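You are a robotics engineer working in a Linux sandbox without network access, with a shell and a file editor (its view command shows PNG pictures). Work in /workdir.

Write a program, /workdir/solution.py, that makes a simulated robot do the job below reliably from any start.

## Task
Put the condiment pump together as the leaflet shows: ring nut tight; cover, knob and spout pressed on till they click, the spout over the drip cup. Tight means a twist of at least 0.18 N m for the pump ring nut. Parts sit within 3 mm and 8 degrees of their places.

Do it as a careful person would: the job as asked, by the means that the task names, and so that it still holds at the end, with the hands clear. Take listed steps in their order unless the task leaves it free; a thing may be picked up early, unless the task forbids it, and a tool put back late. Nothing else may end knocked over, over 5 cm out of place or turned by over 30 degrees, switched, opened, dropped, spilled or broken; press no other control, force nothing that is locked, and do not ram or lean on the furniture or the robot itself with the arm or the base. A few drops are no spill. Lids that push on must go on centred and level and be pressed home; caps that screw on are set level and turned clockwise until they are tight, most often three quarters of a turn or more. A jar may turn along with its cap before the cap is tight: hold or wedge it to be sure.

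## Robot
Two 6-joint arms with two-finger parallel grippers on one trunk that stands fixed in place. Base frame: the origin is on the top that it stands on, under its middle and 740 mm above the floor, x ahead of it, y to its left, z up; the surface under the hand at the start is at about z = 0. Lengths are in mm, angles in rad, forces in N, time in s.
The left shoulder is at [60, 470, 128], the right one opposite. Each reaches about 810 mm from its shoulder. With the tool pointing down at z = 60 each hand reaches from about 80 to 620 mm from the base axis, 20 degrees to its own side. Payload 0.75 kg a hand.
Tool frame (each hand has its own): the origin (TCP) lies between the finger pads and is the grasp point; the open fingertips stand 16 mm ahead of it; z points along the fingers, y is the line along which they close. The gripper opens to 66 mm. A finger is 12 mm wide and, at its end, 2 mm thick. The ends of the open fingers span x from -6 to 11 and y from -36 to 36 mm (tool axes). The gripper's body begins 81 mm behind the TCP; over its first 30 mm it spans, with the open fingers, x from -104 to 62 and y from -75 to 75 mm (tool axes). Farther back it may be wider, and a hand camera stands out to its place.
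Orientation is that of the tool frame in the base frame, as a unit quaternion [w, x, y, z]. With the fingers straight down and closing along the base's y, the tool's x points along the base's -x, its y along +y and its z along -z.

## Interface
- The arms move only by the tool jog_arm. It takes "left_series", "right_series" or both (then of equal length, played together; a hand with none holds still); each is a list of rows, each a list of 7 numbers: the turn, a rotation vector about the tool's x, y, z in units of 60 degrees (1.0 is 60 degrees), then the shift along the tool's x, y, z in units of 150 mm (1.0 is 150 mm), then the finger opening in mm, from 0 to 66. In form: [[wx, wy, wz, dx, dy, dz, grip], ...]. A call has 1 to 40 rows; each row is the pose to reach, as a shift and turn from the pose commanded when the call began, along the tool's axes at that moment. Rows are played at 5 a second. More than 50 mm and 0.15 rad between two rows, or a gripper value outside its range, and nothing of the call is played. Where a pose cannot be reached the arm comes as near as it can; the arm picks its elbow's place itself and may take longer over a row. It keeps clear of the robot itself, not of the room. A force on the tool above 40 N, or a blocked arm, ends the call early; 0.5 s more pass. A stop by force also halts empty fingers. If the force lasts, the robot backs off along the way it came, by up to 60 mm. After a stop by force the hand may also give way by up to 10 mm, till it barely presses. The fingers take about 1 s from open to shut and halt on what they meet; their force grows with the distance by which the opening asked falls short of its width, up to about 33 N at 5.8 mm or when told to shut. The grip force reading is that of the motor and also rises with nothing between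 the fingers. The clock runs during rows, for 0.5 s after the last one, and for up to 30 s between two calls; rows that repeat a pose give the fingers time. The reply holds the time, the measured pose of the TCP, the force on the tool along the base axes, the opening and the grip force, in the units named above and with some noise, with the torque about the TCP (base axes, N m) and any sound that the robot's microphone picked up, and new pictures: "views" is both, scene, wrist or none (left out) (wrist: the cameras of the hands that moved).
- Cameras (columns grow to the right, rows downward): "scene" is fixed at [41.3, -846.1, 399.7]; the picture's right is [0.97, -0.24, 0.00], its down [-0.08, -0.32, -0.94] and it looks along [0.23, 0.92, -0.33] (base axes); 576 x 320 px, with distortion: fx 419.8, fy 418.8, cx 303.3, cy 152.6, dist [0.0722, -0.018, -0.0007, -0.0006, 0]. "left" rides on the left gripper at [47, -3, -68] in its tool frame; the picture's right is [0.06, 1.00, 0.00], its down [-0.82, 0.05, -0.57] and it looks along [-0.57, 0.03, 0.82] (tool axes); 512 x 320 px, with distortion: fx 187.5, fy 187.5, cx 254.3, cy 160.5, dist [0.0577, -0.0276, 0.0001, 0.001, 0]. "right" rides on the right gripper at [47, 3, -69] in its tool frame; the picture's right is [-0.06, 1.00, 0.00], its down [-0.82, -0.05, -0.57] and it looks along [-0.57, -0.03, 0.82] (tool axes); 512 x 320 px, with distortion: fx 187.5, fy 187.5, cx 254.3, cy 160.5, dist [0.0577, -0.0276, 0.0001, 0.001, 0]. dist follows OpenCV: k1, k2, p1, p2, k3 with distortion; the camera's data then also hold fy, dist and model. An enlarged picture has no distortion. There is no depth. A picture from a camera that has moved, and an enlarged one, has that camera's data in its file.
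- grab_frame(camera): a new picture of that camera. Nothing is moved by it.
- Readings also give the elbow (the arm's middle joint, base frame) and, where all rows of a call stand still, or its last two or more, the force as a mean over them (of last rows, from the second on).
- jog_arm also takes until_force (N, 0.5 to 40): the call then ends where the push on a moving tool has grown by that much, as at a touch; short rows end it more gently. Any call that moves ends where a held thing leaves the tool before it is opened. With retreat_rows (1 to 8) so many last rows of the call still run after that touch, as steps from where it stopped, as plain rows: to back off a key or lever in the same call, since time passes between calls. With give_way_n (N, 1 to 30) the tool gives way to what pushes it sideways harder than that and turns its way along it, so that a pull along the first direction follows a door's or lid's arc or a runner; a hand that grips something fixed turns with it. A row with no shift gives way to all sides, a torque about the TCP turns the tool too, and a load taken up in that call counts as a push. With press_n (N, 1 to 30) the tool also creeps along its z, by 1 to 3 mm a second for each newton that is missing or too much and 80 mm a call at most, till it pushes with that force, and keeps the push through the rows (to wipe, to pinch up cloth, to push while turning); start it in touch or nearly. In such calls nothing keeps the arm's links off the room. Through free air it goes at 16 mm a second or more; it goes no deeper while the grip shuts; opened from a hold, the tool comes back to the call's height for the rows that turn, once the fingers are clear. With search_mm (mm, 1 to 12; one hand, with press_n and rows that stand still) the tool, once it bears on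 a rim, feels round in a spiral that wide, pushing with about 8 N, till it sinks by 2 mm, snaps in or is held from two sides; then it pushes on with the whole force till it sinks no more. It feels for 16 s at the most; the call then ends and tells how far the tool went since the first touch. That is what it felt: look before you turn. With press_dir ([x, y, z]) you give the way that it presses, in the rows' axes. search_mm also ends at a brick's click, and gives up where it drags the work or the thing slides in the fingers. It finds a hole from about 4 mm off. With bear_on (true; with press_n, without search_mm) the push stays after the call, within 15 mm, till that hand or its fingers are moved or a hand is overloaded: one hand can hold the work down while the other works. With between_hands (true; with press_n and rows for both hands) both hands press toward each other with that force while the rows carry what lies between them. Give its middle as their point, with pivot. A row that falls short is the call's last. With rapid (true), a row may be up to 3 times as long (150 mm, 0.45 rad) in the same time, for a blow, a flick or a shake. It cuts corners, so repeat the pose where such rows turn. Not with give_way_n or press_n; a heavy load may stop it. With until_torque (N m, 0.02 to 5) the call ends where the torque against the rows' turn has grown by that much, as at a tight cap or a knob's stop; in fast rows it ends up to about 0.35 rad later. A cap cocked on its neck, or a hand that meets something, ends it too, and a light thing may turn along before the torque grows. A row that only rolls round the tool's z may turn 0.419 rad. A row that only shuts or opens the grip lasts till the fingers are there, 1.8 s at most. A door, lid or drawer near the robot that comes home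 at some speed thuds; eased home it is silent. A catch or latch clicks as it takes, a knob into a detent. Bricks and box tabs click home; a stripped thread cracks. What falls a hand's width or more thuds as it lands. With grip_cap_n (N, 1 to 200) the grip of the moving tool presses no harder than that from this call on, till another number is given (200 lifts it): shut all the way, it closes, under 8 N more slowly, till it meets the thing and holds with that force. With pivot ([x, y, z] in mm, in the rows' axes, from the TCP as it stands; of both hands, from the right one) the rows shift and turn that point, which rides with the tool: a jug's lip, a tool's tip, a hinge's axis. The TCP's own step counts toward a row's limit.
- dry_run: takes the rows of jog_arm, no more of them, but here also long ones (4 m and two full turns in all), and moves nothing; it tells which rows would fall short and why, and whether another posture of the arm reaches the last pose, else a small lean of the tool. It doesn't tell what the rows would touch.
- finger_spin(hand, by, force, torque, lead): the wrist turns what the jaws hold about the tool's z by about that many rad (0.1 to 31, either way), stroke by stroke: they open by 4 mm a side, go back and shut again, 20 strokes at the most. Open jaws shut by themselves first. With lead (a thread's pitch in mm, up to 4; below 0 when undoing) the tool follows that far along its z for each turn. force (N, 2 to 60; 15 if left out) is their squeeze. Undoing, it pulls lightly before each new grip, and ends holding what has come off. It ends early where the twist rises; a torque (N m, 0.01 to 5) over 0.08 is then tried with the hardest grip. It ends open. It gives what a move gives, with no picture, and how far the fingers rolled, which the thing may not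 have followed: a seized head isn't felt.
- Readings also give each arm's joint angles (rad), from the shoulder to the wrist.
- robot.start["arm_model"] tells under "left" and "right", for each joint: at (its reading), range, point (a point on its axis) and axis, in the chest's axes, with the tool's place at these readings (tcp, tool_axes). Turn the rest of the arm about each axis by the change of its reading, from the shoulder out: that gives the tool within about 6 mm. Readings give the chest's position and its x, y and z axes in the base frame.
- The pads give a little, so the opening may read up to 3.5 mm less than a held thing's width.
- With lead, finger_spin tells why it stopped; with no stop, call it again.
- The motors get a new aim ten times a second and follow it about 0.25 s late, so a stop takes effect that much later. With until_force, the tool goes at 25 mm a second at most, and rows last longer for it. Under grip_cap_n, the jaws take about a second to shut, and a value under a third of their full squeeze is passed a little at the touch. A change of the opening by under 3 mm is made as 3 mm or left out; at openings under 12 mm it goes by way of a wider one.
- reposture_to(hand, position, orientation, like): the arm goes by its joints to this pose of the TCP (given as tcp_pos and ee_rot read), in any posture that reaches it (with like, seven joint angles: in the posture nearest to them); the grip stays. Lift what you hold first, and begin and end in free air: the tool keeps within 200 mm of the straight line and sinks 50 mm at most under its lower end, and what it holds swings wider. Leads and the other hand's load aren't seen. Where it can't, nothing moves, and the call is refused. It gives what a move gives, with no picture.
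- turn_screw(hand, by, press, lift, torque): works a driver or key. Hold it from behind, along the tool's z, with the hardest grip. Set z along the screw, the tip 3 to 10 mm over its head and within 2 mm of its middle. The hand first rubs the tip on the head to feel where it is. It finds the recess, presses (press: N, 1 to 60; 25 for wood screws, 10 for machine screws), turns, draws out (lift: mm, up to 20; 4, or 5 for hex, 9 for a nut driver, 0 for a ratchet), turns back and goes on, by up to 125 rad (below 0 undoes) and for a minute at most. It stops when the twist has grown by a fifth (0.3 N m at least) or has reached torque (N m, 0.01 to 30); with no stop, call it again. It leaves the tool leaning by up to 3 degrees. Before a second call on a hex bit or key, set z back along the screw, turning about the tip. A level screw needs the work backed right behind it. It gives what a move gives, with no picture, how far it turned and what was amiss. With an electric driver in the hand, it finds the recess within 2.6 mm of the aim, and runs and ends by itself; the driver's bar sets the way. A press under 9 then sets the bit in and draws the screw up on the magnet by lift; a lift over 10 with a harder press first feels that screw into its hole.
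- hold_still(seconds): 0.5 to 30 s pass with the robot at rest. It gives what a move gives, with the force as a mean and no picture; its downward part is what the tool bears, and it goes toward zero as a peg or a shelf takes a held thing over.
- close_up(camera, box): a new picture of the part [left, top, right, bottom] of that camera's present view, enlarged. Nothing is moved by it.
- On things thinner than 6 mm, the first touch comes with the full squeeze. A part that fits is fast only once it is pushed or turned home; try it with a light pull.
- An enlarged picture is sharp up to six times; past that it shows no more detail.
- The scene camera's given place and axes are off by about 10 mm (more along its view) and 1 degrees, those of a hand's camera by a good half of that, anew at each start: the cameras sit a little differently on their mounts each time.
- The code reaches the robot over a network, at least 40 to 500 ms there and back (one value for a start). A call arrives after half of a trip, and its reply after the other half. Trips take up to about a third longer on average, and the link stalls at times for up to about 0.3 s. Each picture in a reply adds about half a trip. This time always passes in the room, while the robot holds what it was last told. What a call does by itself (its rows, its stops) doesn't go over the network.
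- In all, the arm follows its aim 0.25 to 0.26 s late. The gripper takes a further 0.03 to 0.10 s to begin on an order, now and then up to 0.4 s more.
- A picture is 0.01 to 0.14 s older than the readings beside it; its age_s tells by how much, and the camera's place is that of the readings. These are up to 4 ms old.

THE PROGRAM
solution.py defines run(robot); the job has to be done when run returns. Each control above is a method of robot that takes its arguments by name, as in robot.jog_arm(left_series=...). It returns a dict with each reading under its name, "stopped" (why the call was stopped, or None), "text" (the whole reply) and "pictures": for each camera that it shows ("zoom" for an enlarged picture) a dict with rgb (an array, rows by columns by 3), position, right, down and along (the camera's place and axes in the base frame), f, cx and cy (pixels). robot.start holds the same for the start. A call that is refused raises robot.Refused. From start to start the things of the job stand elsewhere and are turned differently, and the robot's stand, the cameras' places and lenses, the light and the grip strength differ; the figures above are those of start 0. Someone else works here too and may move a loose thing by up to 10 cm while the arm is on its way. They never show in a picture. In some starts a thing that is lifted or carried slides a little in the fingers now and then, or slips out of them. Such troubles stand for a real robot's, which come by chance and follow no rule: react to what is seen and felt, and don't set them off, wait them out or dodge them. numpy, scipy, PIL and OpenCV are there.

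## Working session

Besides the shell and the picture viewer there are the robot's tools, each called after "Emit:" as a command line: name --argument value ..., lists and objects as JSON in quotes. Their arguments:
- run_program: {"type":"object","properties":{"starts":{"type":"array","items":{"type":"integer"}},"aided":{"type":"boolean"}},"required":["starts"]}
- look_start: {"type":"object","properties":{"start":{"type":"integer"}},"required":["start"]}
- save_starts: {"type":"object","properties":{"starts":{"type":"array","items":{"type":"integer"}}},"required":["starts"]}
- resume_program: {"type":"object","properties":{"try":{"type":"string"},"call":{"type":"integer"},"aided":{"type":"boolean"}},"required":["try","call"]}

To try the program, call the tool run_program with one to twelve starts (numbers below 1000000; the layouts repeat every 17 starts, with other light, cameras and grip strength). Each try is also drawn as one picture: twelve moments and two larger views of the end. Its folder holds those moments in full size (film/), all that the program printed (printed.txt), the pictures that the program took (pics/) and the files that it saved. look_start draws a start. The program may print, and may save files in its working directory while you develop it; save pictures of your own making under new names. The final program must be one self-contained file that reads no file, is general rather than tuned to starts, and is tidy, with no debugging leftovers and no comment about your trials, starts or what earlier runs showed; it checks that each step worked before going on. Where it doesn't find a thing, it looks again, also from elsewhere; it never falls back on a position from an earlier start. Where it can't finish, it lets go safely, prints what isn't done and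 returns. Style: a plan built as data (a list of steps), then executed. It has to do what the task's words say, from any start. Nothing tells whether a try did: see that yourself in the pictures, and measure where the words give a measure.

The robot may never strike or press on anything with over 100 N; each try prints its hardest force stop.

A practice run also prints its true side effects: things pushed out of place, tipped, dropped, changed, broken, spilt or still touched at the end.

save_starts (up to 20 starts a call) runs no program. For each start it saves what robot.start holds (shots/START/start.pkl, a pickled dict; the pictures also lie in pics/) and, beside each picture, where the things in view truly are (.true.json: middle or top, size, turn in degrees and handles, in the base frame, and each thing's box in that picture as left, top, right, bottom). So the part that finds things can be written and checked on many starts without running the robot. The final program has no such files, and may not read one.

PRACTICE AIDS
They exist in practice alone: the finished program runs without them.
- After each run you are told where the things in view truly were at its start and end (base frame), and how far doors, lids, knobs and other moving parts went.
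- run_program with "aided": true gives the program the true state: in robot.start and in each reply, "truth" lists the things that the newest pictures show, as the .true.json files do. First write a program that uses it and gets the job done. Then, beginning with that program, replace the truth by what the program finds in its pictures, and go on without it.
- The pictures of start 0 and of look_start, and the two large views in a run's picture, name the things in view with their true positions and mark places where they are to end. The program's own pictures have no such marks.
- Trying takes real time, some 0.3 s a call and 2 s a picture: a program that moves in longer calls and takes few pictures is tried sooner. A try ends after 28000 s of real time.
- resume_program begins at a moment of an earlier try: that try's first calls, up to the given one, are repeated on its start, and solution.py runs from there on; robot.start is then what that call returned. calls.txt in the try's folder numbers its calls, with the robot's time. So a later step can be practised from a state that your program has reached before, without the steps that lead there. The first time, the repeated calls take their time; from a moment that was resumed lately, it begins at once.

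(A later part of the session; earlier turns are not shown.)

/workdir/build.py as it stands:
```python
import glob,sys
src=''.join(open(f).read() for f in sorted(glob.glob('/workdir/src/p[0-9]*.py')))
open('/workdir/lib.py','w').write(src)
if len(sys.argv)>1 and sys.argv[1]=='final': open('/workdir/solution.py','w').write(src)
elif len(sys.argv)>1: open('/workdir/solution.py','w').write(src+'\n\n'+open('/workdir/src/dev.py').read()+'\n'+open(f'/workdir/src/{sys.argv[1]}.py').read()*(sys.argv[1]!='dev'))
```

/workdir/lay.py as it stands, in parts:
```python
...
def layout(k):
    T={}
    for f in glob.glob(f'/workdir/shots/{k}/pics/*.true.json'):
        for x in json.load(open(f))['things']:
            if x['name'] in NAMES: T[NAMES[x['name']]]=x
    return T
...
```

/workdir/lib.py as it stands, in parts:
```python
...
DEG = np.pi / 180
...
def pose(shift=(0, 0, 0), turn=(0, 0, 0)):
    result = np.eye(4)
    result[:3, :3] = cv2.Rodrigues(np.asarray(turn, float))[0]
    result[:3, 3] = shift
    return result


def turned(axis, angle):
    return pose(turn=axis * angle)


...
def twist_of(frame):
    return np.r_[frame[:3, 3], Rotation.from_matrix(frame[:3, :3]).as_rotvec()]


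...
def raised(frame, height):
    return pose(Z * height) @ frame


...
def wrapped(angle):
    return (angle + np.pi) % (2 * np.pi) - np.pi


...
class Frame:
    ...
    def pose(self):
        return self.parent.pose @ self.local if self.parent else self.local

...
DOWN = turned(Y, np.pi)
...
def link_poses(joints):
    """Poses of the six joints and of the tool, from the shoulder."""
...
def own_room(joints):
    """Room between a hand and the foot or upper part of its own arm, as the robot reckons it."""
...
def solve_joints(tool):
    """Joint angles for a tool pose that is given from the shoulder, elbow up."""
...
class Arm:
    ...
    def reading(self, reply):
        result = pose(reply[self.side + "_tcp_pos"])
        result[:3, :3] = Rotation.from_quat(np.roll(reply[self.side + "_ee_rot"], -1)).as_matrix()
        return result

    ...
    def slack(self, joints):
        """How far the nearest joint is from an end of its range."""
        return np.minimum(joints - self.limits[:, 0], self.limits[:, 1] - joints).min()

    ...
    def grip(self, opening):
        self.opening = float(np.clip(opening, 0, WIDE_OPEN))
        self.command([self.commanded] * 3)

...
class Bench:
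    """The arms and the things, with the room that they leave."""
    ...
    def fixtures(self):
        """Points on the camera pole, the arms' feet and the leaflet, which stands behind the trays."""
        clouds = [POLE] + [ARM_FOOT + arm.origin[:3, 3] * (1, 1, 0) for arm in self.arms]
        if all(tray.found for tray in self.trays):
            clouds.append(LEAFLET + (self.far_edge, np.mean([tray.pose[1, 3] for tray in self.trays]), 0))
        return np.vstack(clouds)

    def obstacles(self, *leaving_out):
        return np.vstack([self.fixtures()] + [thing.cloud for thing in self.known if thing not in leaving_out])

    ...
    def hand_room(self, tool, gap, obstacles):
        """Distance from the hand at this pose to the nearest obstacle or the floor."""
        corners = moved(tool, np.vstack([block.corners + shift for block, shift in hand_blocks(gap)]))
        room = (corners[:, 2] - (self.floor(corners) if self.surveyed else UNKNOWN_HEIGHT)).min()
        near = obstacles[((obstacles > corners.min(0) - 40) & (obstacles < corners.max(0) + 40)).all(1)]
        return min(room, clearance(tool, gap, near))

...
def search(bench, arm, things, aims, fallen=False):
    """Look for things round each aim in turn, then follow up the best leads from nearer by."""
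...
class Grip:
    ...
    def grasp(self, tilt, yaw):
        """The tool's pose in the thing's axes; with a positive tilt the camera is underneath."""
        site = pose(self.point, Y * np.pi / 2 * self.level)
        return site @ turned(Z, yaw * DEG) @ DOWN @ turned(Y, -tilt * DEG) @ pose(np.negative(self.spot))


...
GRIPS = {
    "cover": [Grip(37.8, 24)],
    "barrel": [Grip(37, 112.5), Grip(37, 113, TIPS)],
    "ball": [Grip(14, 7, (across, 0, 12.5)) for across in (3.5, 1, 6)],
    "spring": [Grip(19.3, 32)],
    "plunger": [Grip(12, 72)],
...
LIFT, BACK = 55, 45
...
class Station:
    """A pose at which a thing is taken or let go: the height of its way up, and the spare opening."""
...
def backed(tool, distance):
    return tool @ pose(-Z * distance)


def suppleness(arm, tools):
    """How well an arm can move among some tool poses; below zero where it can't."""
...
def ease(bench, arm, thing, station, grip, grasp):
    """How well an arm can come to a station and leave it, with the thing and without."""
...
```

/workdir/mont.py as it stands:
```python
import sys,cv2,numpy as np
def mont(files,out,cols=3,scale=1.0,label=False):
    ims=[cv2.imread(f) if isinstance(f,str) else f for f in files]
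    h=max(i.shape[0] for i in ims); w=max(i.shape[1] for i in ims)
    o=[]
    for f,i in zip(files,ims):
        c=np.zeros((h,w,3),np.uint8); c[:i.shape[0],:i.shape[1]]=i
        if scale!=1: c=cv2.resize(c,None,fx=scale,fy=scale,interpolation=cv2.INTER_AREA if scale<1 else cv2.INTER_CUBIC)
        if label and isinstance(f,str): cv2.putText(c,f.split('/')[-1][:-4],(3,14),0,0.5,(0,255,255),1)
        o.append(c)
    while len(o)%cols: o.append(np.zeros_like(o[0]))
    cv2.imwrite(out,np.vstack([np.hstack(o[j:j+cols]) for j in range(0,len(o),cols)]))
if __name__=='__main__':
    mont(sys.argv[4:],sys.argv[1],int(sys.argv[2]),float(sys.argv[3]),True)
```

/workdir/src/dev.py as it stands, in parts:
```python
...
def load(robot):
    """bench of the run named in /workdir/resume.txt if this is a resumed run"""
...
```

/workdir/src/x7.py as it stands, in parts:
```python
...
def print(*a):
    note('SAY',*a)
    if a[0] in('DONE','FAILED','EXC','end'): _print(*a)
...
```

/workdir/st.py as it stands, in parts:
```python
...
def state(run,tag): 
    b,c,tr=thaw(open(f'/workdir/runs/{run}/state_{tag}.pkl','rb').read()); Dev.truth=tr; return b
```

```bash
cd /workdir; for r in 036_start0 036_start9; do echo == $r; grep -E "STEP|INHAND|PLAN|SAY|WHERE|RECOVER|SOUND|STOPTEXT|SWING|FOUND|SAVED" runs/$r/log.txt | sed 's/  */ /g' | cut -c1-170; done
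```

```text
== 036_start0
[131] SAVED survey 131
[131] FOUND blue tray est-truth [-9.45 3.31 2. ] truth [327.0, 315.0, 15.0] tilt 0 yaw -90.0 est tilt 0.0 yaw 90.4 age 0
[131] FOUND green tray est-truth [5.22 8.08 1.83] truth [327.0, -295.0, 8.0] tilt 0 yaw -90.0 est tilt 0.0 yaw 90.4 age 0
[131] FOUND jar est-truth [-6.41 3.42 6.12] truth [285.0, 31.0, 56.0] tilt 0 yaw -115.0 est tilt 0.1 yaw 245.8 age 0
[131] FOUND cover est-truth [-9.39 2.43 -0.02] truth [249.0, 284.0, 20.0] tilt 0 yaw -107.0 est tilt 0.0 yaw 90.0 age 0
[131] FOUND barrel est-truth [-8.04 4.49 -0.44] truth [390.0, 241.0, 62.0] tilt 0 yaw -124.0 est tilt 0.0 yaw 90.0 age 0
[131] FOUND ball est-truth [-6.36 1.74 0.83] truth [146.0, 372.0, 7.0] tilt 0 yaw 72.0 est tilt 0.0 yaw 90.0 age 0
[131] FOUND spring est-truth [-9.37 3.37 -0.15] truth [372.0, 428.0, 32.0] tilt 0 yaw 150.0 est tilt 0.2 yaw 90.0 age 0
[131] FOUND plunger est-truth [ 2.21 10.4 1.24] truth [382.0, -220.0, 49.0] tilt 0 yaw 90.0 est tilt 0.5 yaw 90.0 age 0
[131] FOUND nut est-truth [1.8 5.4 0.04] truth [204.0, -225.0, 17.0] tilt 0 yaw 57.0 est tilt 0.0 yaw 90.0 age 0
[131] FOUND collar est-truth [6.31 9.39 0.75] truth [315.0, -286.0, 12.0] tilt 0 yaw 153.0 est tilt 0.1 yaw 90.0 age 0
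[131] FOUND knob est-truth [ 7.28 6.39 -0.13] truth [237.0, -356.0, 18.0] tilt 0 yaw -2.0 est tilt 0.0 yaw 90.0 age 0
[131] FOUND cup est-truth [ 3.23 10.19 0.77] truth [414.0, -305.0, 19.0] tilt 0 yaw 70.0 est tilt 0.2 yaw 90.0 age 0
[131] FOUND spout est-truth [7.45 9.05 3.79] truth [344.0, -369.0, 30.0] tilt 9 yaw -110.0 est tilt 9.0 yaw 249.6 age 0
[131] STEP cover
[137] PLAN direct_hold 9.27
[151] INHAND cover left tilt 19.97 merit 9.27 spot [ 3.15 -0.15 9.88] turn [-0.08 -0.05 -0.3 ] gap 37.40
[177] SOUND ['heard: snap']
[183] SAVED cover 183
[183] STEP barrel
[189] PLAN direct_hold 9.45
[202] INHAND barrel left tilt 29.38 merit 9.45 spot [ 1.92 -0.02 10.56] turn [ 0.19 -0. 0.16] gap 36.30
[228] SAVED barrel 228
[228] STEP ball
[234] PLAN best_relay None
[234] PLAN best_meeting None
[234] SAY ball: no grasp takes the ball to its place
[234] WHERE fetch < bring < drop_in < carry_out
[234] RECOVERED [None, None] est-truth [-7.87 1.39 -0.02] truth [146.0, 372.0, 7.0] tilt 0 yaw 72.0 est tilt 0.0 yaw 90.0 age 0
[240] PLAN best_relay None
[240] PLAN best_meeting None
[240] SAY ball: no grasp takes the ball to its place
[240] WHERE fetch < bring < drop_in < carry_out
[240] RECOVERED [None, None] est-truth [-8.11 1.43 0. ] truth [146.0, 372.0, 7.0] tilt 0 yaw 72.0 est tilt 0.0 yaw 90.0 age 0
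[246] PLAN best_relay None
[246] PLAN best_meeting None
[246] SAY ball: no grasp takes the ball to its place
[246] WHERE fetch < bring < drop_in < carry_out
[246] RECOVERED [None, None] est-truth [-8.28 1.44 0.01] truth [146.0, 372.0, 7.0] tilt 0 yaw 72.0 est tilt 0.0 yaw 90.0 age 0
[252] PLAN best_relay None
[252] PLAN best_meeting None
[252] SAY ball: no grasp takes the ball to its place
[252] WHERE fetch < bring < drop_in < carry_out
[252] RECOVERED [None, None] est-truth [-8.38 1.44 0.01] truth [146.0, 372.0, 7.0] tilt 0 yaw 72.0 est tilt 0.0 yaw 90.0 age 0
[258] PLAN best_relay None
[258] PLAN best_meeting None
[258] SAY ball: no grasp takes the ball to its place
[258] WHERE fetch < bring < drop_in < carry_out
[258] RECOVERED [None, None] est-truth [-8.46 1.45 0. ] truth [146.0, 372.0, 7.0] tilt 0 yaw 72.0 est tilt 0.0 yaw 90.0 age 0
[264] PLAN best_relay None
[264] PLAN best_meeting None
[264] SAY ball: no grasp takes the ball to its place
[264] WHERE fetch < bring < drop_in < carry_out
[264] RECOVERED [None, None] est-truth [-8.53 1.47 0.01] truth [146.0, 372.0, 7.0] tilt 0 yaw 72.0 est tilt 0.0 yaw 90.0 age 0
[264] SAY FAILED giving up on the ball
[268] SAY end 268 775
== 036_start9
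[130] SAVED survey 130
[130] FOUND blue tray est-truth [-4.28 5.73 1.99] truth [327.0, 265.0, 15.0] tilt 0 yaw -90.0 est tilt 0.0 yaw 90.4 age 0
[130] FOUND green tray est-truth [0.13 1.51 1.99] truth [327.0, -345.0, 8.0] tilt 0 yaw -90.0 est tilt 0.0 yaw 90.2 age 0
[130] FOUND jar est-truth [-1.57 5.1 5.94] truth [307.0, -53.0, 56.0] tilt 0 yaw -112.0 est tilt 0.1 yaw 248.1 age 0
[130] FOUND cover est-truth [-2.73 5.23 -0.12] truth [249.0, 229.0, 20.0] tilt 0 yaw 2.0 est tilt 0.0 yaw 89.7 age 0
[130] FOUND barrel est-truth [-4.75 6.12 -0.63] truth [321.0, 337.0, 62.0] tilt 0 yaw -25.0 est tilt 0.0 yaw 90.0 age 0
[130] FOUND ball est-truth [-1.83 3.64 -0.92] truth [144.0, 177.0, 7.0] tilt 0 yaw 59.0 est tilt 0.0 yaw 90.0 age 0
[130] FOUND spring est-truth [-2.93 7.31 0.3 ] truth [371.0, 188.0, 32.0] tilt 0 yaw 22.0 est tilt 0.1 yaw 90.0 age 0
[130] FOUND plunger est-truth [0.5 4.25 0.37] truth [382.0, -270.0, 49.0] tilt 0 yaw 90.0 est tilt 0.3 yaw 90.0 age 0
[130] FOUND nut est-truth [-0.39 2.75 -0.48] truth [212.0, -248.0, 17.0] tilt 0 yaw -139.0 est tilt 0.0 yaw 90.0 age 0
[130] FOUND collar est-truth [0.92 4.21 0.28] truth [434.0, -398.0, 12.0] tilt 0 yaw -107.0 est tilt 0.1 yaw 90.0 age 0
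[130] FOUND knob est-truth [-0.98 2.15 -0.41] truth [180.0, -335.0, 18.0] tilt 0 yaw 86.0 est tilt 0.1 yaw 90.0 age 0
[130] FOUND cup est-truth [ 1.49 4.18 -0.18] truth [462.0, -348.0, 19.0] tilt 0 yaw -4.0 est tilt 0.1 yaw 90.0 age 0
[130] FOUND spout est-truth [-0.4 1.94 0.62] truth [442.0, -473.0, 12.0] tilt 80 yaw 156.0 est tilt 80.9 yaw 186.2 age 0
[130] STEP cover
[136] PLAN direct_hold 7.59
[152] INHAND cover left tilt 21.28 merit 7.59 spot [ 2.26 -0.05 9.98] turn [-0.01 -0.13 -0.05] gap 36.50
[172] SOUND ['heard: snap']
[178] SAVED cover 178
[178] STEP barrel
[185] PLAN direct_hold 8.80
[199] INHAND barrel left tilt 38.50 merit 8.80 spot [ 2.98 -0.03 9.55] turn [ 0.17 -0.13 -0.52] gap 36.20
[232] SAVED barrel 232
[232] STEP ball
[238] PLAN direct_hold 7.63
[257] INHAND ball left tilt 40.62 merit 7.63 spot [ 5.64 0. 11.66] turn [0.05 0.09 0.07] gap 12.20
[272] SOUND ['heard: thud']
[274] SAVED ball 274
[274] STEP spring
[280] PLAN direct_hold 8.96
[300] INHAND spring left tilt 40.37 merit 8.96 spot [ 2.61 -0.25 9.77] turn [ 0.16 -0.52 0.11] gap 18.90
[326] SAVED spring 326
[326] STEP plunger
[347] INHAND plunger right tilt 19.14 merit 9.62 spot [ 3.37 0.03 10.08] turn [-0.24 0.19 0.01] gap 10.90
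[370] SAVED plunger 370
[370] STEP nut
[393] INHAND nut right tilt 30.42 merit 9.45 spot [ 2.83 0.1 10.62] turn [-0.01 1.34 -0. ] gap 49.90
[424] SAVED nut 424
[424] STEP tight
[424] SWING right 0.00
[592] SAVED tight 592
[592] STEP collar
[599] PLAN direct_hold 9.35
[616] INHAND collar right tilt 31.10 merit 9.35 spot [ 2.66 -0.01 10.36] turn [ 0.17 -0.45 -0.07] gap 23.40
[642] SAVED collar 642
[642] STEP knob
[660] SAY knob: the fingers closed to 0 mm on the knob
[660] WHERE seize < pick_up < fetch < bring < press_on < carry_out
[664] RECOVERED [None, None] est-truth [-48.59 25.94 -0.32] truth [228.0, -357.0, 18.0] tilt 0 yaw 84.0 est tilt 0.1 yaw 90.0 age 0
[697] INHAND knob right tilt 30.39 merit 9.46 spot [ 2.22 -0.05 10.2 ] turn [-0.35 0.12 -0.35] gap 38.20
[722] SOUND ['heard: snap']
[728] SAVED knob 728
[728] STEP cup
[748] INHAND cup right tilt 9.71 merit 7.26 spot [ 1.61 -0.02 9.66] turn [-0.08 0.25 -0.18] gap 39.00
[779] SAY cup: the cup is not on its seat
[779] WHERE confirm < set_in < carry_out
[783] RECOVERED [None, None] est-truth [-2.46 5.45 -4.34] truth [246.0, -28.0, 27.0] tilt 0 yaw 95.0 est tilt 0.6 yaw 187.8 age 0
[815] INHAND cup left tilt 29.93 merit 7.52 spot [-0.62 0.13 7.67] turn [ 0.06 -0.46 0.04] gap 39.80
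[837] SAVED cup 837
[837] STEP spout
[844] PLAN direct_hold None
[844] PLAN best_meeting 7.26
[859] INHAND spout right tilt 9.49 merit 8.89 spot [ 3.3 0.63 11.26] turn [ 0.46 -0.76 2.03] gap 8.20
[866] STOPTEXT ["left hand out of reach, approached as far as the arm can: row 1 (row 1: the arm would meet the robot's body; short by 6.0 mm and 0.0 rad)", "left joints 
[867] STOPTEXT ["left hand out of reach, approached as far as the arm can: row 1 (row 1: the arm would meet the robot's body; short by 6.0 mm and 0.017 rad)", "left joint
[868] STOPTEXT ["left hand out of reach, approached as far as the arm can: row 1 (row 1: the arm would meet the robot's body; short by 9.0 mm and 0.035 rad)", "left joint
[868] SAY spout: the left arm does not get through
[868] WHERE travel < seize < hand_over < fetch < bring < press_on < carry_out
[871] RECOVERED [None, 'spout'] est-truth [-1.72 3.75 -2.25] truth [364.0, -4.0, 298.0] tilt 21 yaw -100.0 est tilt 19.2 yaw 262.7 age 0
[883] SAY spout: the spout has to be taken anew
[883] WHERE bring < press_on < carry_out
[887] RECOVERED [None, None] est-truth [37.29 23.38 19.65] truth [233.0, -430.0, 13.0] tilt 100 yaw -179.0 est tilt 0.0 yaw -75.0 age 0
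[1002] STOPTEXT ["left hand out of reach, approached as far as the arm can: row 1 (row 1: the arm would meet the robot's body; short by 7.0 mm and 0.035 rad)", "left join
[1058] SAY spout: no place for the left camera
[1058] WHERE vantage < visit < search < find_again < revisit < fetch < bring < press_on < carry_out
[1058] RECOVERED [None, None] est-truth [-247.15 398.1 -3.7 ] truth [233.0, -430.0, 13.0] tilt 100 yaw -179.0 est tilt 90.0 yaw 270.0 age 0
[1075] SAY spout: no place for the right camera
[1075] WHERE vantage < visit < search < find_again < revisit < fetch < bring < press_on < carry_out
[1075] RECOVERED [None, None] est-truth [-386.15 517.1 -3.7 ] truth [233.0, -430.0, 13.0] tilt 100 yaw -179.0 est tilt 90.0 yaw 222.0 age 0
[1092] SAY spout: no place for the left camera
[1092] WHERE vantage < visit < search < find_again < revisit < fetch < bring < press_on < carry_out
[1092] RECOVERED [None, None] est-truth [-469.39 573.59 13.46] truth [233.0, -430.0, 13.0] tilt 100 yaw -179.0 est tilt 7.0 yaw 114.0 age 0
[1097] STOPTEXT ["left hand out of reach, approached as far as the arm can: row 17 (row 17: the arm would meet the robot's body; short by 16.0 mm and 0.14 rad)", "left jo
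[1098] STOPTEXT ["left hand out of reach, approached as far as the arm can: row 2 (row 2: the arm would meet the robot's body; short by 7.0 mm and 0.017 rad)", "left join
[1099] STOPTEXT ["left hand out of reach, approached as far as the arm can: row 14 (row 14: the arm would meet the robot's body; short by 11.0 mm and 0.105 rad)", "left j
[1099] SAY spout: the left arm does not get through
[1099] WHERE travel < visit < search < find_again < revisit < fetch < bring < press_on < carry_out
[1099] RECOVERED [None, None] est-truth [-486.62 617.08 13.46] truth [233.0, -430.0, 13.0] tilt 100 yaw -179.0 est tilt 7.0 yaw 114.0 age 0
[1099] SAY FAILED giving up on the spout
[1103] SAY end 1103 1444
```

```bash
cd /workdir && cat st.py; cat ed.py; python - <<'E'
import pickle
for s in pickle.load(open('runs/036_start9/stops.pkl','rb'))[:3]:
    print(s['side'],s['c0'].round(2),s['c'][0].round(2),s['c'][-1].round(2),s['at'].round(2),len(s['c'])); print([l for l in s['text'].split('\n') if not l.startswith(('chest','time'))])
E
sed -n '/^\[859\] INHAND/,/^\[887\]/p' runs/036_start9/log.txt | sed 's/  */ /g' | cut -c1-200 | grep -v STOPTEXT
```

```text
"""offline: load a saved bench"""
from on import *
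def state(run,tag): 
    b,c,tr=thaw(open(f'/workdir/runs/{run}/state_{tag}.pkl','rb').read()); Dev.truth=tr; return b
def sub(f,a,b,n=1):
    f=f if '/' in f else __import__('glob').glob(f'/workdir/src/{f}*.py')[0]
    s=open(f).read(); assert a in s,(f,a); open(f,'w').write(s.replace(a,b) if n==0 else s.replace(a,b,n))
def between(f,a,b,new):
    """replace from the start of a up to (not including) b; b=None means end of file"""
    f=__import__('glob').glob(f'/workdir/src/{f}*.py')[0]
    s=open(f).read(); i=s.index(a); j=s.index(b,i+1) if b else len(s); open(f,'w').write(s[:i]+new+s[j:])
left [-1.15 -1.09  1.59 -0.31  0.56  0.44] [-1.15 -1.1   1.58 -0.3   0.56  0.42] [-0.65 -1.2   1.2  -0.98  1.01 -2.26] [-1.34 -1.77  0.97  0.    1.51  0.31] 82
['left_tcp_pos: [130.3, 178.7, 513.6]', 'left_ee_rot: [0.366, 0.664, 0.619, -0.205]', 'left_contact_force: [0.1, -0.3, -5.2]', 'left_wrist_torque: [-0.2, -0.1, 0.05]', 'left_finger_gap: 28.8', 'left_gripper_force: 0.1', 'left_joint angles: [1.339, -0.4, 0.0, 1.169, -0.007, 1.504, -0.305]', 'left_elbow: [46.0, 530.0, 428.1]', "left hand out of reach, approached as far as the arm can: row 1 (row 1: the arm would meet the robot's body; short by 6.0 mm and 0.0 rad)", 'right_tcp_pos: [363.7, -22.3, 322.7]', 'right_ee_rot: [-0.052, 0.148, 0.726, 0.67]', 'right_contact_force: [-0.2, 0.1, 0.2]', 'right_wrist_torque: [-0.06, -0.03, -0.13]', 'right_finger_gap: 8.2', 'right_gripper_force: 29.1', 'right_joint angles: [0.731, 0.089, 0.0, 1.751, 1.731, 0.726, -0.019]', 'right_elbow: [124.0, -412.9, 421.7]', "left joints allow a turn about the tool's z of: [0.175, -3.316]"]
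left [-1.34 -1.77  0.98  0.    1.51  0.31] [-1.34 -1.78  0.98 -0.02  1.51  0.32] [-0.65 -1.2   1.2  -0.98  1.01 -2.26] [-1.34 -1.78  0.97  0.01  1.51  0.3 ] 65
['left_tcp_pos: [129.7, 179.7, 514.6]', 'left_ee_rot: [0.367, 0.663, 0.619, -0.206]', 'left_contact_force: [0.4, -1.1, -1.1]', 'left_wrist_torque: [-0.15, 0.04, -0.08]', 'left_finger_gap: 28.8', 'left_gripper_force: 0.0', 'left_joint angles: [1.339, -0.401, 0.0, 1.168, -0.007, 1.506, -0.304]', 'left_elbow: [46.0, 530.9, 427.0]', "left hand out of reach, approached as far as the arm can: row 1 (row 1: the arm would meet the robot's body; short by 6.0 mm and 0.017 rad)", 'right_tcp_pos: [363.6, -22.3, 322.7]', 'right_ee_rot: [-0.052, 0.148, 0.726, 0.67]', 'right_contact_force: [0.4, 1.4, 0.1]', 'right_wrist_torque: [-0.07, -0.02, -0.12]', 'right_finger_gap: 8.2', 'right_gripper_force: 29.4', 'right_joint angles: [0.731, 0.089, 0.0, 1.751, 1.731, 0.726, -0.019]', 'right_elbow: [124.0, -412.9, 421.7]', "left joints allow a turn about the tool's z of: [0.0, -3.316]"]
left [-1.34 -1.77  0.98  0.01  1.51  0.3 ] [-1.34 -1.78  0.97 -0.02  1.51  0.31] [-0.65 -1.2   1.2  -0.98  1.01 -2.26] [-1.34 -1.78  0.97  0.01  1.51  0.3 ] 74
['left_tcp_pos: [129.6, 179.9, 514.8]', 'left_ee_rot: [0.367, 0.663, 0.619, -0.206]', 'left_contact_force: [0.6, -1.2, -5.2]', 'left_wrist_torque: [-0.2, -0.01, -0.02]', 'left_finger_gap: 28.8', 'left_gripper_force: 0.1', 'left_joint angles: [1.339, -0.401, 0.0, 1.168, -0.007, 1.506, -0.304]', 'left_elbow: [46.0, 530.9, 427.0]', "left hand out of reach, approached as far as the arm can: row 1 (row 1: the arm would meet the robot's body; short by 9.0 mm and 0.035 rad)", 'right_tcp_pos: [363.7, -22.2, 322.5]', 'right_ee_rot: [-0.052, 0.148, 0.726, 0.67]', 'right_contact_force: [-1.1, 0.4, -0.7]', 'right_wrist_torque: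 [-0.1, -0.05, -0.09]', 'right_finger_gap: 8.2', 'right_gripper_force: 29.1', 'right_joint angles: [0.731, 0.089, 0.0, 1.751, 1.731, 0.726, -0.019]', 'right_elbow: [124.0, -412.9, 421.7]', "left joints allow a turn about the tool's z of: [0.0, -3.316]"]
[859] INHAND spout right tilt 9.49 merit 8.89 spot [ 3.3 0.63 11.26] turn [ 0.46 -0.76 2.03] gap 8.20
[862] travel r [361. -16. 320.] q [ 0.73 -1.29 1.56 1.73 0.72 -0.01] err [ -2. 2. 2. -23. -12. 22.]
[863] match 663 r spout q 0.78 n 61 tw [ 0.37 -2.15 0.01 -0.58 -0.31 1.31] chi 1.99 t 0.06
[864] grip l 28.70 -> 28.80 0.00
[868] SAY spout: the left arm does not get through
[868] WHERE travel < seize < hand_over < fetch < bring < press_on < carry_out
[869] grip r 0.00 -> 8.20 28.90
[870] push r [0. 0. 0.] tcp [360.56 -15.91 320.95] F [ 1.6 1.9 -0.48] T [-0.01 0. -0.11] lag [ 1. -2. 15. 15. 3. -17.]
[871] line r to [360.6 -15.9 320.9] err [ 0. -0.1 0.1] rot [ 0. -0. 0.] F [-0.3 0. -1.5] gap 8.20 Tz -0.08
[871] RECOVERED [None, 'spout'] est-truth [-1.72 3.75 -2.25] truth [364.0, -4.0, 298.0] tilt 21 yaw -100.0 est tilt 19.2 yaw 262.7 age 0
[874] travel r [ 268. -416. 117.] q [-0.51 -1.19 2.15 0.82 1.74 -1.17] err [ 6. -7. 8. 22. 4. -10.]
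[875] match 664 r spout q 0.77 n 64 tw [ 1.24 -2.09 -0.36 0.02 -1.26 4.33] chi 2.44 t 0.07
[877] line r to [ 265.6 -419.7 66.9] err [1.08 1.18 0.86] rot [-0.34 0.21 -0.12] F [-0.6 -0.8 0.4] gap 8.20 Tz -0.07
[878] line r to [ 265.6 -419.7 61.9] err [0.09 1.47 0.99] rot [-0.62 0.37 -0. ] F [ 0.7 0.1 -0.7] gap 8.20 Tz 0.06
[879] line r to [ 265.6 -419.7 57.4] err [-0.5 1.59 0.82] rot [-0.46 0.21 0.02] F [-1.8 0.6 -2.3] gap 8.20 Tz -0.03
[880] push r [0. 0. 0.] tcp [ 265.28 -417.36 58.46] F [ 0.72 -0.85 -3.48] T [-0.31 -0.07 0.02] lag [-6. 4. 7. -8. -2. -5.]
[881] grip r 19.20 -> 19.20 0.80
[882] line r to [ 268.1 -431.2 62.2] err [0.1 1.68 0.33] rot [-0.41 0.14 -0.03] F [-1.3 0.1 -1.8] gap 19.20 Tz -0.02
[883] line r to [ 273.4 -458.1 69.8] err [-0.19 2.11 0.56] rot [-0.3 0.06 -0.08] F [-0.9 1.2 0.1] gap 19.20 Tz -0.07
[883] SAY spout: the spout has to be taken anew
[883] WHERE bring < press_on < carry_out
[884] push r [0. 0. 0.] tcp [ 273.79 -455.5 70.66] F [-0.42 -0.66 -0.4 ] T [-0.15 0.01 0.02] lag [-6. 4. 9. -8. -3. -7.]
[885] grip r 15.20 -> 15.20 0.10
[886] line r to [ 276.4 -469.8 74.3] err [-0.07 1.84 0.55] rot [-0.13 -0.11 -0.23] F [-1.5 2.4 -1.1] gap 15.20 Tz -0.10
[887] line r to [ 281.6 -496.7 81.8] err [0.24 1.21 0.08] rot [-0.39 0.04 -0.08] F [-1.4 1.2 -0.4] gap 15.20 Tz -0.13
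```

```bash
cd /workdir && cat > t1.py <<'E'
from st import *
b=state('036_start0','barrel'); ball=b.things['ball']; arm=b.arms[0]
print(ball.pose[:3,3], b.trays[0].pose[:3,3], arm.origin[:3,3])
st=Station(ball.pose,b.obstacles(ball))
from collections import Counter
g=GRIPS['ball'][0]
for tilt in range(-60,71,10):
    row=''
    for yaw in range(0,360,15):
        tool=st.pose@g.grasp(tilt,yaw)
        q=solve_joints(inv(arm.shoulder.pose)@tool)
        if arm.slack(q)<0.04: c=str(int(np.argmin(np.minimum(q-arm.limits[:,0],arm.limits[:,1]-q))))
        elif own_room(q)<0: c='o'
        elif b.hand_room(tool,24,st.obstacles)<0.5: c='r' if b.hand_room(tool,24,b.fixtures())>0.5 else 'f'
        elif suppleness(arm,[tool,raised(tool,55),backed(tool,BACK)])<0: c='s'
        else: c='+' if ease(b,arm,ball,st,g,g.grasp(tilt,yaw))>0 else 'p'
        row+=c
    print(tilt,row)
E
python t1.py; sed -n 1,12p on.py
```

```text
[139.69 373.51   0.81] [317.99 318.49  -0.02] [ 60. 470. 128.]
-60 ooooooo222000000000ffffo
-50 oooooo222200000000offffo
-40 oooooo222200000000oofrro
-30 oooooo222200000000oofroo
-20 oooooo22222000000ooofroo
-10 ooooooooo5ooooooooooffoo
0 oooooooo55oooooooooooooo
10 oooooooo55oooooooooooooo
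20 00000oo5555oooooooo22220
30 000000o55555oooooo222200
40 000000555555oooooo222000
50 00000055555555oooo222200
60 000000555555555555552200
70 000000555555555555552500
"""offline access to logged dev runs"""
import os; os.environ['OMP_NUM_THREADS']='1'
import json,glob,mont,sys
exec(open('/workdir/lib.py').read()+'\n'+open('/workdir/src/dev.py').read())
def pic_of(run,call):
    f=glob.glob(f'/workdir/runs/{run}/pics/{call:03d}_*.png')[0]; j=f[:-4]+'.json'
    d=json.load(open(j)); d['rgb']=cv2.imread(f)[...,::-1].copy(); return Picture(d)
def crop(pic,pts,size=300,ptsets=(),m=0.25):
    u=pic.project(pts); c=(u.max(0)+u.min(0))/2; h=(u.max(0)-u.min(0)).max()*(0.5+m); s=size/2/h
    A=np.array([[s,0,size/2-s*c[0]],[0,s,size/2-s*c[1]]])
    im=cv2.warpAffine(pic.rgb[...,::-1].copy(),A,(size,size),flags=cv2.INTER_CUBIC)
    for P,col in ptsets:
```

```bash
cd /workdir && ls runs/036_start0/pics | grep -E "^2(2[89]|3[0-4])" ; ls runs/036_start0/film; grep -l dry_run src/*.py *.py 2>/dev/null | head; rm -f v/a.png; python - <<'E'
import mont,glob
fs=sorted(glob.glob('/workdir/runs/036_start0/pics/23[0-4]*.png'))[:2]+['/workdir/runs/036_start0/pics/000_scene.png']*0+sorted(glob.glob('/workdir/runs/036_start0/film/*'))[-3:-1]
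print(fs); mont.mont(fs,'v/a.png',2)
E
```

```text
230_zoom.json
230_zoom.png
232_zoom.json
232_zoom.png
234_zoom.json
234_zoom.png
00_0s.png
01_26s.png
02_49s.png
03_90s.png
04_120s.png
05_161s.png
06_207s.png
07_264s.png
08_326s.png
09_456s.png
10_619s.png
11_760s.png
src/x3.py
['/workdir/runs/036_start0/pics/230_zoom.png', '/workdir/runs/036_start0/pics/232_zoom.png', '/workdir/runs/036_start0/film/09_456s.png', '/workdir/runs/036_start0/film/10_619s.png']
```

View /workdir/v/a.png

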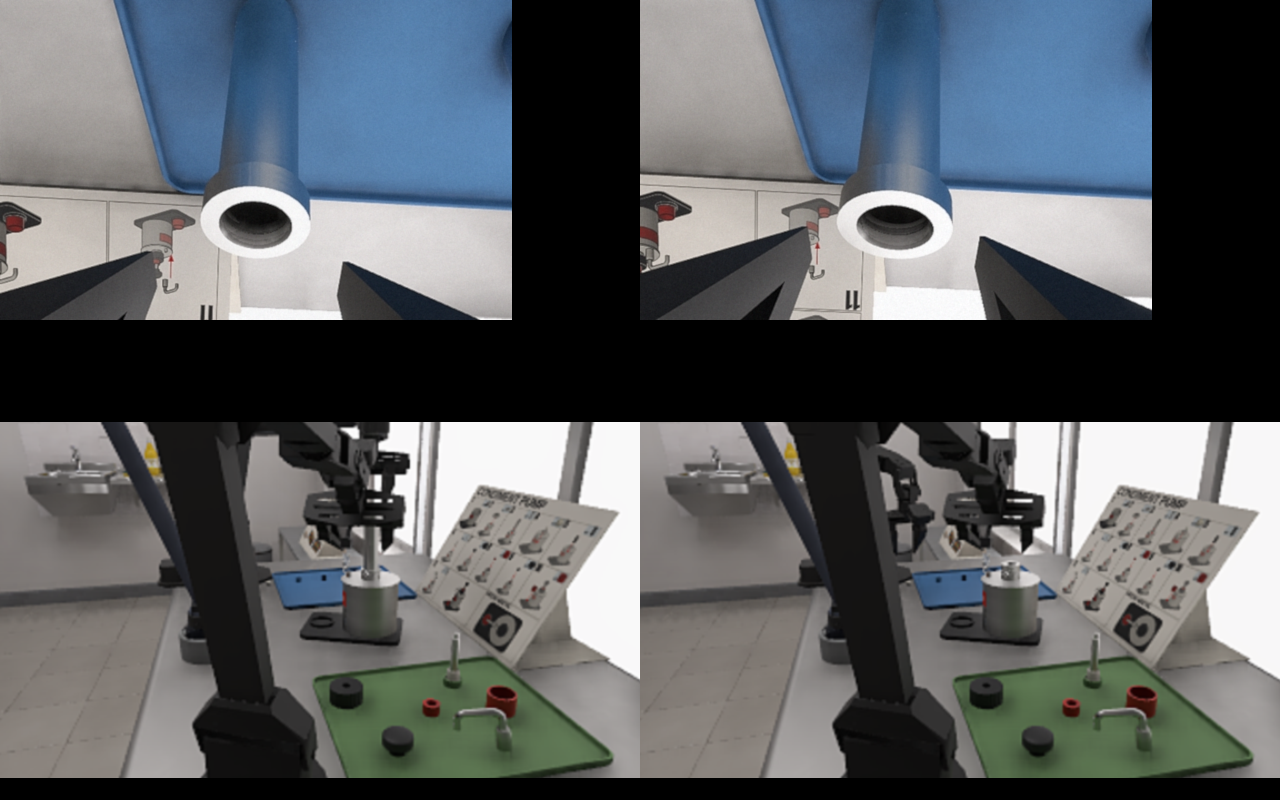

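```bash
cd /workdir && cat src/x3.py; grep -l "dry_run" runs/*/calls.txt | head -3; r=$(grep -l "dry_run" runs/*/calls.txt | head -1); d=$(dirname $r); grep -m3 -A3 "short" $d/log.txt | cut -c1-600; ls runs/036_start0/pics | tail -12
```

```text
@guarded
def run(robot):
    b=Bench(robot); rng=np.random.default_rng(0); out=[]
    def rows(arm,tools):
        return [[*(t[3:]/(60*DEG)).tolist(),*(t[:3]/150).tolist(),66] for t in [twist_of(inv(arm.tool.pose)@T) for T in tools]]
    for arm in b.arms:
        s=np.sign(arm.origin[1,3]); n=0
        while n<500:
            r,a=rng.uniform(100,240),rng.uniform(-.2,1.6)
            p=np.array([60+r*np.cos(a),s*(470-r*np.sin(a)),rng.choice([10,25,70])])
            T=pose(p,Z*rng.uniform(-np.pi,np.pi))@DOWN@turned(Y,-rng.uniform(-35,45)*DEG); q=arm.joints_for(T)
            if q is None or -q[0]*s>1.33 or abs(q[5])>2.8: continue
            via=np.r_[q[0],-1.4,1.6,q[3:]]
            path=[arm.joints+(via-arm.joints)*k/6 for k in range(1,7)]+[via+(q-via)*k/3 for k in (1,2,3)]
            r=robot.dry_run(**{arm.side+'_series':rows(arm,[arm.tool_at(x) for x in path])}); n+=1
            out.append((arm.side,q,T,r['text'],r['every row is in reach'] if 'every row is in reach' in r else None))
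    pickle.dump(out,open('probe.pkl','wb')); note(list(r.keys()))
runs/004_start0/calls.txt
runs/004_start13/calls.txt
runs/004_start5/calls.txt
293_zoom.json
293_zoom.png
296_zoom.json
296_zoom.png
300_zoom.json
300_zoom.png
303_zoom.json
303_zoom.png
307_zoom.json
307_zoom.png
310_zoom.json
310_zoom.pnggrep: runs/004_start0/log.txt: No such file or directory
```

```bash
cd /workdir && ls runs/*/probe.pkl; cat > t2.py <<'E'
from on import *
import re
out=sum((pickle.load(open(f,'rb')) for f in glob.glob('runs/*/probe.pkl')),[])
print(len(out))
from collections import Counter
ok=np.array([o[4] for o in out]); print(Counter(ok.tolist()))
for o in out[:40]:
    if not o[4]: print(o[3][:500]); break
rm=np.array([own_room(o[1]) for o in out])
okb=np.array([bool(o[4]) for o in out])
for lo in range(-70,40,5):
    m=(rm>=lo)&(rm<lo+5); print(lo,m.sum(),okb[m].sum())
print(Counter(re.findall(r'row \d+: ([^;]*);',o[3])[-1] if re.findall(r'row \d+: ([^;]*);',o[3]) else '' for o in out))
E
python t2.py
```

```text
runs/020_start3/probe.pkl
runs/021_start3/probe.pkl
1900Traceback (most recent call last):
  File "/workdir/t2.py", line 6, in <module>
    ok=np.array([o[4] for o in out]); print(Counter(ok.tolist()))
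                 ~^^^
IndexError: tuple index out of range
```

```bash
cd /workdir && cat > t2.py <<'E'
from on import *
import re
from collections import Counter
for f in glob.glob('runs/*/probe.pkl'):
    out=pickle.load(open(f,'rb')); print(f,len(out),len(out[0]))
    okb=np.array(['short' not in o[3] for o in out]); print(okb.mean())
    print([o[3] for o,k in zip(out,okb) if not k][0][:500]); print([o[3] for o,k in zip(out,okb) if k][0][:300])
    rm=np.array([own_room(o[1]) for o in out])
    for lo in range(-70,40,10):
        m=(rm>=lo)&(rm<lo+10); print(lo,m.sum(),okb[m].sum(),end=' | ')
    print(Counter(re.findall(r'row \d+: ([^;]*);',o[3])[-1] if re.findall(r'row \d+: ([^;]*);',o[3]) else '' for o in out))
E
python t2.py
```

```text
runs/020_start3/probe.pkl 900 4
0.6055555555555555
left hand would fall short: row 1 (row 1: the arm would meet the robot's body; short by 92.0 mm and 0.035 rad; no clear posture reaches the last pose from here; it does with the tool turned by [-0.419, 0.314, -0.087] rad about the base axes)
every row is in reach
-70 0 0 | -60 0 0 | -50 1 0 | -40 0 0 | -30 5 0 | -20 3 0 | -10 2 1 | 0 2 0 | 10 3 1 | 20 2 0 | 30 7 6 | Counter({'': 545, "the arm would meet the robot's body": 336, 'joint 6 at its end (1 is at the shoulder)': 19})
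runs/021_start3/probe.pkl 1000 5
0.529
left hand would fall short: row 9 (row 9: the arm would meet the robot's body; short by 37.0 mm and 0.07 rad; no clear posture reaches the last pose from here)
every row is in reach
-70 0 0 | -60 0 0 | -50 2 0 | -40 14 0 | -30 223 0 | -20 119 4 | -10 91 18 | 0 86 71 | 10 97 91 | 20 77 72 | 30 73 69 | Counter({'': 529, "the arm would meet the robot's body": 416, 'joint 6 at its end (1 is at the shoulder)': 55})
```

```bash
cd /workdir && cat > src/x8.py <<'E'
@guarded
def run(robot):
    b=Bench(robot); out=[]; arm=b.arms[0]
    def rows(arm,tools):
        return [[*(t[3:]/(60*DEG)).tolist(),*(t[:3]/150).tolist(),arm.opening] for t in [twist_of(inv(arm.reading(arm.reply))@T) for T in tools]]
    rng=np.random.default_rng(1)
    for gap in (66,22):
      arm.grip(gap); n=0
      while n<(250 if gap==66 else 650):
        az=rng.uniform(-72,30)*DEG; z=rng.choice([10,10,20,40]); tilt=rng.uniform(-45,35); yaw=rng.uniform(-np.pi,np.pi)
        Ts=[pose((60+r*np.cos(az),470+r*np.sin(az),z),Z*yaw)@DOWN@turned(Y,-tilt*DEG) for r in np.arange(200,88,-3.6)]
        qs=[solve_joints(inv(arm.origin)@T) for T in Ts]; q=qs[0]
        if min(arm.slack(x) for x in qs[:21])<0.02 or np.abs(qs[20]-q).max()>1: continue
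        via=np.r_[q[0],-1.4,1.6,q[3:]]
        path=[arm.joints+(via-arm.joints)*k/6 for k in range(1,7)]+[via+(q-via)*k/2 for k in (1,)]
        r=robot.dry_run(left_series=rows(arm,[arm.origin@link_poses(x)[-1] for x in path]+Ts)); n+=1
        out.append((gap,az,z,tilt,yaw,np.array(qs),r['text']))
    pickle.dump(out,open('probe2.pkl','wb'))
E
python build.py x8
```

```text
(no output)
```

Emit:
run_program --starts '[0]' --aided true

```text
start 0: the program ran to its end; ended at 209 s after 902 calls; force stops 0; side effects: none; picture: runs/037_start0/film.png
truly, at the start (base frame, mm): pump jar middle [285.0, 31.0, 56.0], turned -115.0 degrees; pump barrel middle [390.0, 241.0, 62.0], turned -124.0 degrees; pump spring middle [372.0, 428.0, 32.0], turned 150.0 degrees; pump plunger middle [382.0, -220.0, 49.0], turned 90.0 degrees; portion collar middle [315.0, -286.0, 12.0], turned 153.0 degrees; drip cup middle [414.0, -305.0, 19.0], turned 70.0 degrees; pump cover middle [249.0, 284.0, 20.0], turned -107.0 degrees; pump ring nut middle [204.0, -225.0, 17.0], turned 57.0 degrees; pump knob middle [237.0, -356.0, 18.0], turned -2.0 degrees; pump spout middle [344.0, -369.0, 30.0], turned -110.0 degrees; condiment pump leaflet middle [597.0, 10.0, 133.0], turned -90.0 degrees; green drying tray middle [327.0, -295.0, 8.0], turned -90.0 degrees; blue drying tray middle [327.0, 315.0, 15.0], turned -90.0 degrees
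truly, at the end (base frame, mm): pump jar middle [285.0, 31.0, 56.0], turned -115.0 degrees; pump barrel middle [390.0, 241.0, 62.0], turned -124.0 degrees; pump spring middle [372.0, 428.0, 32.0], turned 150.0 degrees; pump plunger middle [382.0, -220.0, 49.0], turned 90.0 degrees; portion collar middle [315.0, -286.0, 12.0], turned 153.0 degrees; drip cup middle [414.0, -305.0, 19.0], turned 70.0 degrees; pump cover middle [249.0, 284.0, 20.0], turned -107.0 degrees; pump ring nut middle [204.0, -225.0, 17.0], turned 57.0 degrees; pump knob middle [237.0, -356.0, 18.0], turned -2.0 degrees; pump spout middle [344.0, -369.0, 30.0], turned -110.0 degrees; condiment pump leaflet middle [597.0, 10.0, 133.0], turned -90.0 degrees; green drying tray middle [327.0, -295.0, 8.0], turned -90.0 degrees; blue drying tray middle [327.0, 315.0, 15.0], turned -90.0 degrees
end 902 252
```

```bash
cd /workdir && cat > t3.py <<'E'
from on import *
import re
from collections import Counter
out=pickle.load(open('runs/037_start0/probe2.pkl','rb'))
D=[]
for gap,az,z,tilt,yaw,qs,text in out:
    m=re.search(r'row (\d+): ([^;]*);',text)
    if not m: k,why=31,'none'
    else: k,why=int(m[1])-8,m[2]
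    D.append((gap,az,z,tilt,yaw,qs,k,why))
print(Counter((d[7],d[6]<=0) for d in D))
D=[d for d in D if 'body' in d[7] and 0<d[6]<31]
pickle.dump(D,open('probe3.pkl','wb'))
import matplotlib; matplotlib.use('Agg'); import matplotlib.pyplot as plt
fig,ax=plt.subplots(2,3,figsize=(15,9))
for i,g in enumerate((22,66)):
    for j,z in enumerate((10,20)):
        S=[d for d in D if d[0]==g and d[2]==z]
        sc=ax[i,j].scatter([wrapped(d[4]-d[1])/DEG for d in S],[d[3] for d in S],c=[200-3.6*d[6]+1.8 for d in S],vmin=95,vmax=170,cmap='nipy_spectral',s=70); plt.colorbar(sc); ax[i,j].set_title(f'{g} z{z}')
    S=[d for d in D if d[0]==g]
    ax[i,2].scatter([d[1]/DEG for d in S],[own_room((d[5][d[6]]+d[5][d[6]-1])/2) for d in S],c=[wrapped(d[4]-d[1])/DEG for d in S],cmap='hsv')
plt.tight_layout(); plt.savefig('v/a.png',dpi=80)
E
rm -f v/a.png; python t3.py
```

```text
Counter({("the arm would meet the robot's body", False): 826, ("the arm would meet the robot's body", True): 44, ('joint 6 at its end (1 is at the shoulder)', True): 30})Traceback (most recent call last):
  File "/workdir/t3.py", line 14, in <module>
    import matplotlib; matplotlib.use('Agg'); import matplotlib.pyplot as plt
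    ^^^^^^^^^^^^^^^^^
ModuleNotFoundError: No module named 'matplotlib'
```

View /workdir/v/a.png

```text
The path /workdir/v/a.png does not exist. Please provide a valid path.
```

```bash
cd /workdir && cat > t3.py <<'E'
from on import *
D=pickle.load(open('probe3.pkl','rb'))
for g,zs in((22,(10,)),(22,(20,)),(66,(10,20))):
    print(g,zs)
    for t0 in range(-45,35,10):
        row=''
        for y0 in range(-180,180,20):
            v=[200-3.6*d[6]+1.8 for d in D if d[0]==g and d[2] in zs and t0<=d[3]<t0+10 and y0<=wrapped(d[4]-d[1])/DEG<y0+20]
            row+=f'{np.mean(v):4.0f}' if v else '   .'
        print(f'{t0+5:4d}',row)
for a0 in range(-72,30,10):
    v=[own_room((d[5][d[6]]+d[5][d[6]-1])/2) for d in D if d[0]==66 and a0<=d[1]/DEG<a0+10]; print(a0,np.round(np.percentile(v,[0,25,50,75,100]),0))
E
python t3.py
```

```text
22 (10,)
 -40    .   .   . 191 178 151 130 121   . 117 121 133 161 177 191   .   .   .
 -30    .   .   .   . 180 159 140 123 114 119 128 135 160 180 189   .   .   .
 -20    .   . 195 195 184 159 145 133 118 121 137 157 173 180 191   .   .   .
 -10    .   . 178 190 186 167 153 145 127 137 137 150 178 184 187 182 195 184
   0  177 160   . 180 179 179 156 163 169 166 157 172 187 186 177 168 157   .
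  10    . 137 166 173 184 187 178 187 181 184 166 177 195 183 174 157 139   .
  20    .   . 147 179 182 195 193   .   .   .   . 193 191 187 163 148 130   .
  30    . 133 140 163 182 195   .   .   .   .   .   . 196 178 155 130 125   .
22 (20,)
 -40    .   .   .   . 168 146 141   . 108 115 128   . 155   . 191   .   .   .
 -30    .   .   .   . 171 148 137 130   . 119 132 133   .   . 198   .   .   .
 -20    .   . 191   . 184   .   . 130   . 119 132   . 151 176 195   . 195   .
 -10    . 180 164 155   . 151   . 133 128 137 139 151 151 151 155   . 171   .
   0    .   . 155 148 144 157 159   .   . 144   . 155 151 148 159 151 144 148
  10    . 144 155   . 148 173 148 166 163 187 171 162 157 155 149   . 137   .
  20    . 133 141 164 187 159 193 173   .   .   .   . 191   .   . 141 133   .
  30    . 137 132 157 179 193 187   .   .   .   .   . 190   . 153 141   .   .
66 (10, 20)
 -40    .   .   .   .   . 155 148 110 108 114 121   . 162   .   .   .   .   .
 -30    .   .   . 198   .   . 139 123 117 115 132 155 169 186 198   .   .   .
 -20    .   . 191 187   . 166   . 133 108 123 148 157 168   . 195 184   .   .
 -10    .   .   . 193   .   . 166 138 130 130 151   . 175   . 186 173 180 184
   0  155 155   . 173 175 175 168 156   .   . 166   . 169   .   . 177   .   .
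  10    . 162   .   . 187 180 171 177 167 178 173 180   . 180 167   . 141   .
  20    .   . 156 167 178   . 186   .   . 180 184   . 184 177 169   .   .   .
  30    .   . 155   . 177   .   .   .   .   .   .   .   . 186 169 159   .   .
-72 [-26. -11.  -4.  -0.   9.]
-62 [-21.  -4.  -0.   2.  17.]
-52 [-29.  -7.  -3.   7.  20.]
-42 [-19.  -8.  -1.   4.   9.]
-32 [-17.  -5.   0.   5.  15.]
-22 [-21.  -8.  -2.   2.   6.]
-12 [-11.  -6.  -0.   4.  11.]
-2 [-18.  -8.  -4.   2.   9.]
8 [-11.  -2.   2.   5.  18.]
18 [-16.  -2.   3.  10.  16.]
28 [5. 6. 7. 8. 9.]
```

```bash
cd /workdir && cat lay.py | head -20; python - <<'E'
from lay import *
import numpy as np
for k in range(17):
    L=layout(k); s=''
    for n,t in L.items():
        c=np.array(t['centre']); r=min(np.hypot(c[0]-60,c[1]-470),np.hypot(c[0]-60,c[1]+470))
        if r<200 or 'ball' in n: s+=f" {n}{c.astype(int).tolist()} r{r:.0f}"
    print(k,s)
E
```

```text
import json,glob,numpy as np
NAMES={'pump jar':'jar','pump barrel':'barrel','valve ball':'ball','pump spring':'spring','pump plunger':'plunger','portion collar':'collar','drip cup':'cup','pump cover':'cover','pump ring nut':'nut','pump knob':'knob','pump spout':'spout','green drying tray':'green tray','blue drying tray':'blue tray'}
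def layout(k):
    T={}
    for f in glob.glob(f'/workdir/shots/{k}/pics/*.true.json'):
        for x in json.load(open(f))['things']:
            if x['name'] in NAMES: T[NAMES[x['name']]]=x
    return T
if __name__=='__main__':
  for k in range(17):
    T=layout(k); s=f'{k:2d}'
    for n in('jar','cover','blue tray','ball','green tray','spout'):
        t=T.get(n)
        s+=f" {n[:2]}"+(f"({t['centre'][0]:.0f},{t['centre'][1]:.0f},{t['centre'][2]:.0f}|{t['yaw']:.0f}"+(f"|{t['tilt']}" if t['tilt'] else '')+")" if t else '-')
    print(s,[n for n in NAMES.values() if n not in T])
0 
1  ball[137, 137, 7] r342 knob[184, -341, 18] r179
2  ball[138, 314, 7] r174
3  knob[76, -294, 14] r177
4  ball[204, 390, 11] r165
5  ball[234, 441, 11] r176
6  ball[267, 443, 11] r209 knob[74, -274, 14] r196
7  ball[229, 471, 11] r169
8  ball[236, 429, 11] r181 knob[181, -337, 18] r180
9  ball[144, 177, 7] r305 knob[180, -335, 18] r181
10  ball[175, 177, 19] r315 knob[180, -341, 18] r176
11 
12 
13  ball[246, 444, 11] r188
14  ball[135, 360, 7] r133 knob[179, -324, 18] r188
15 
16 
```

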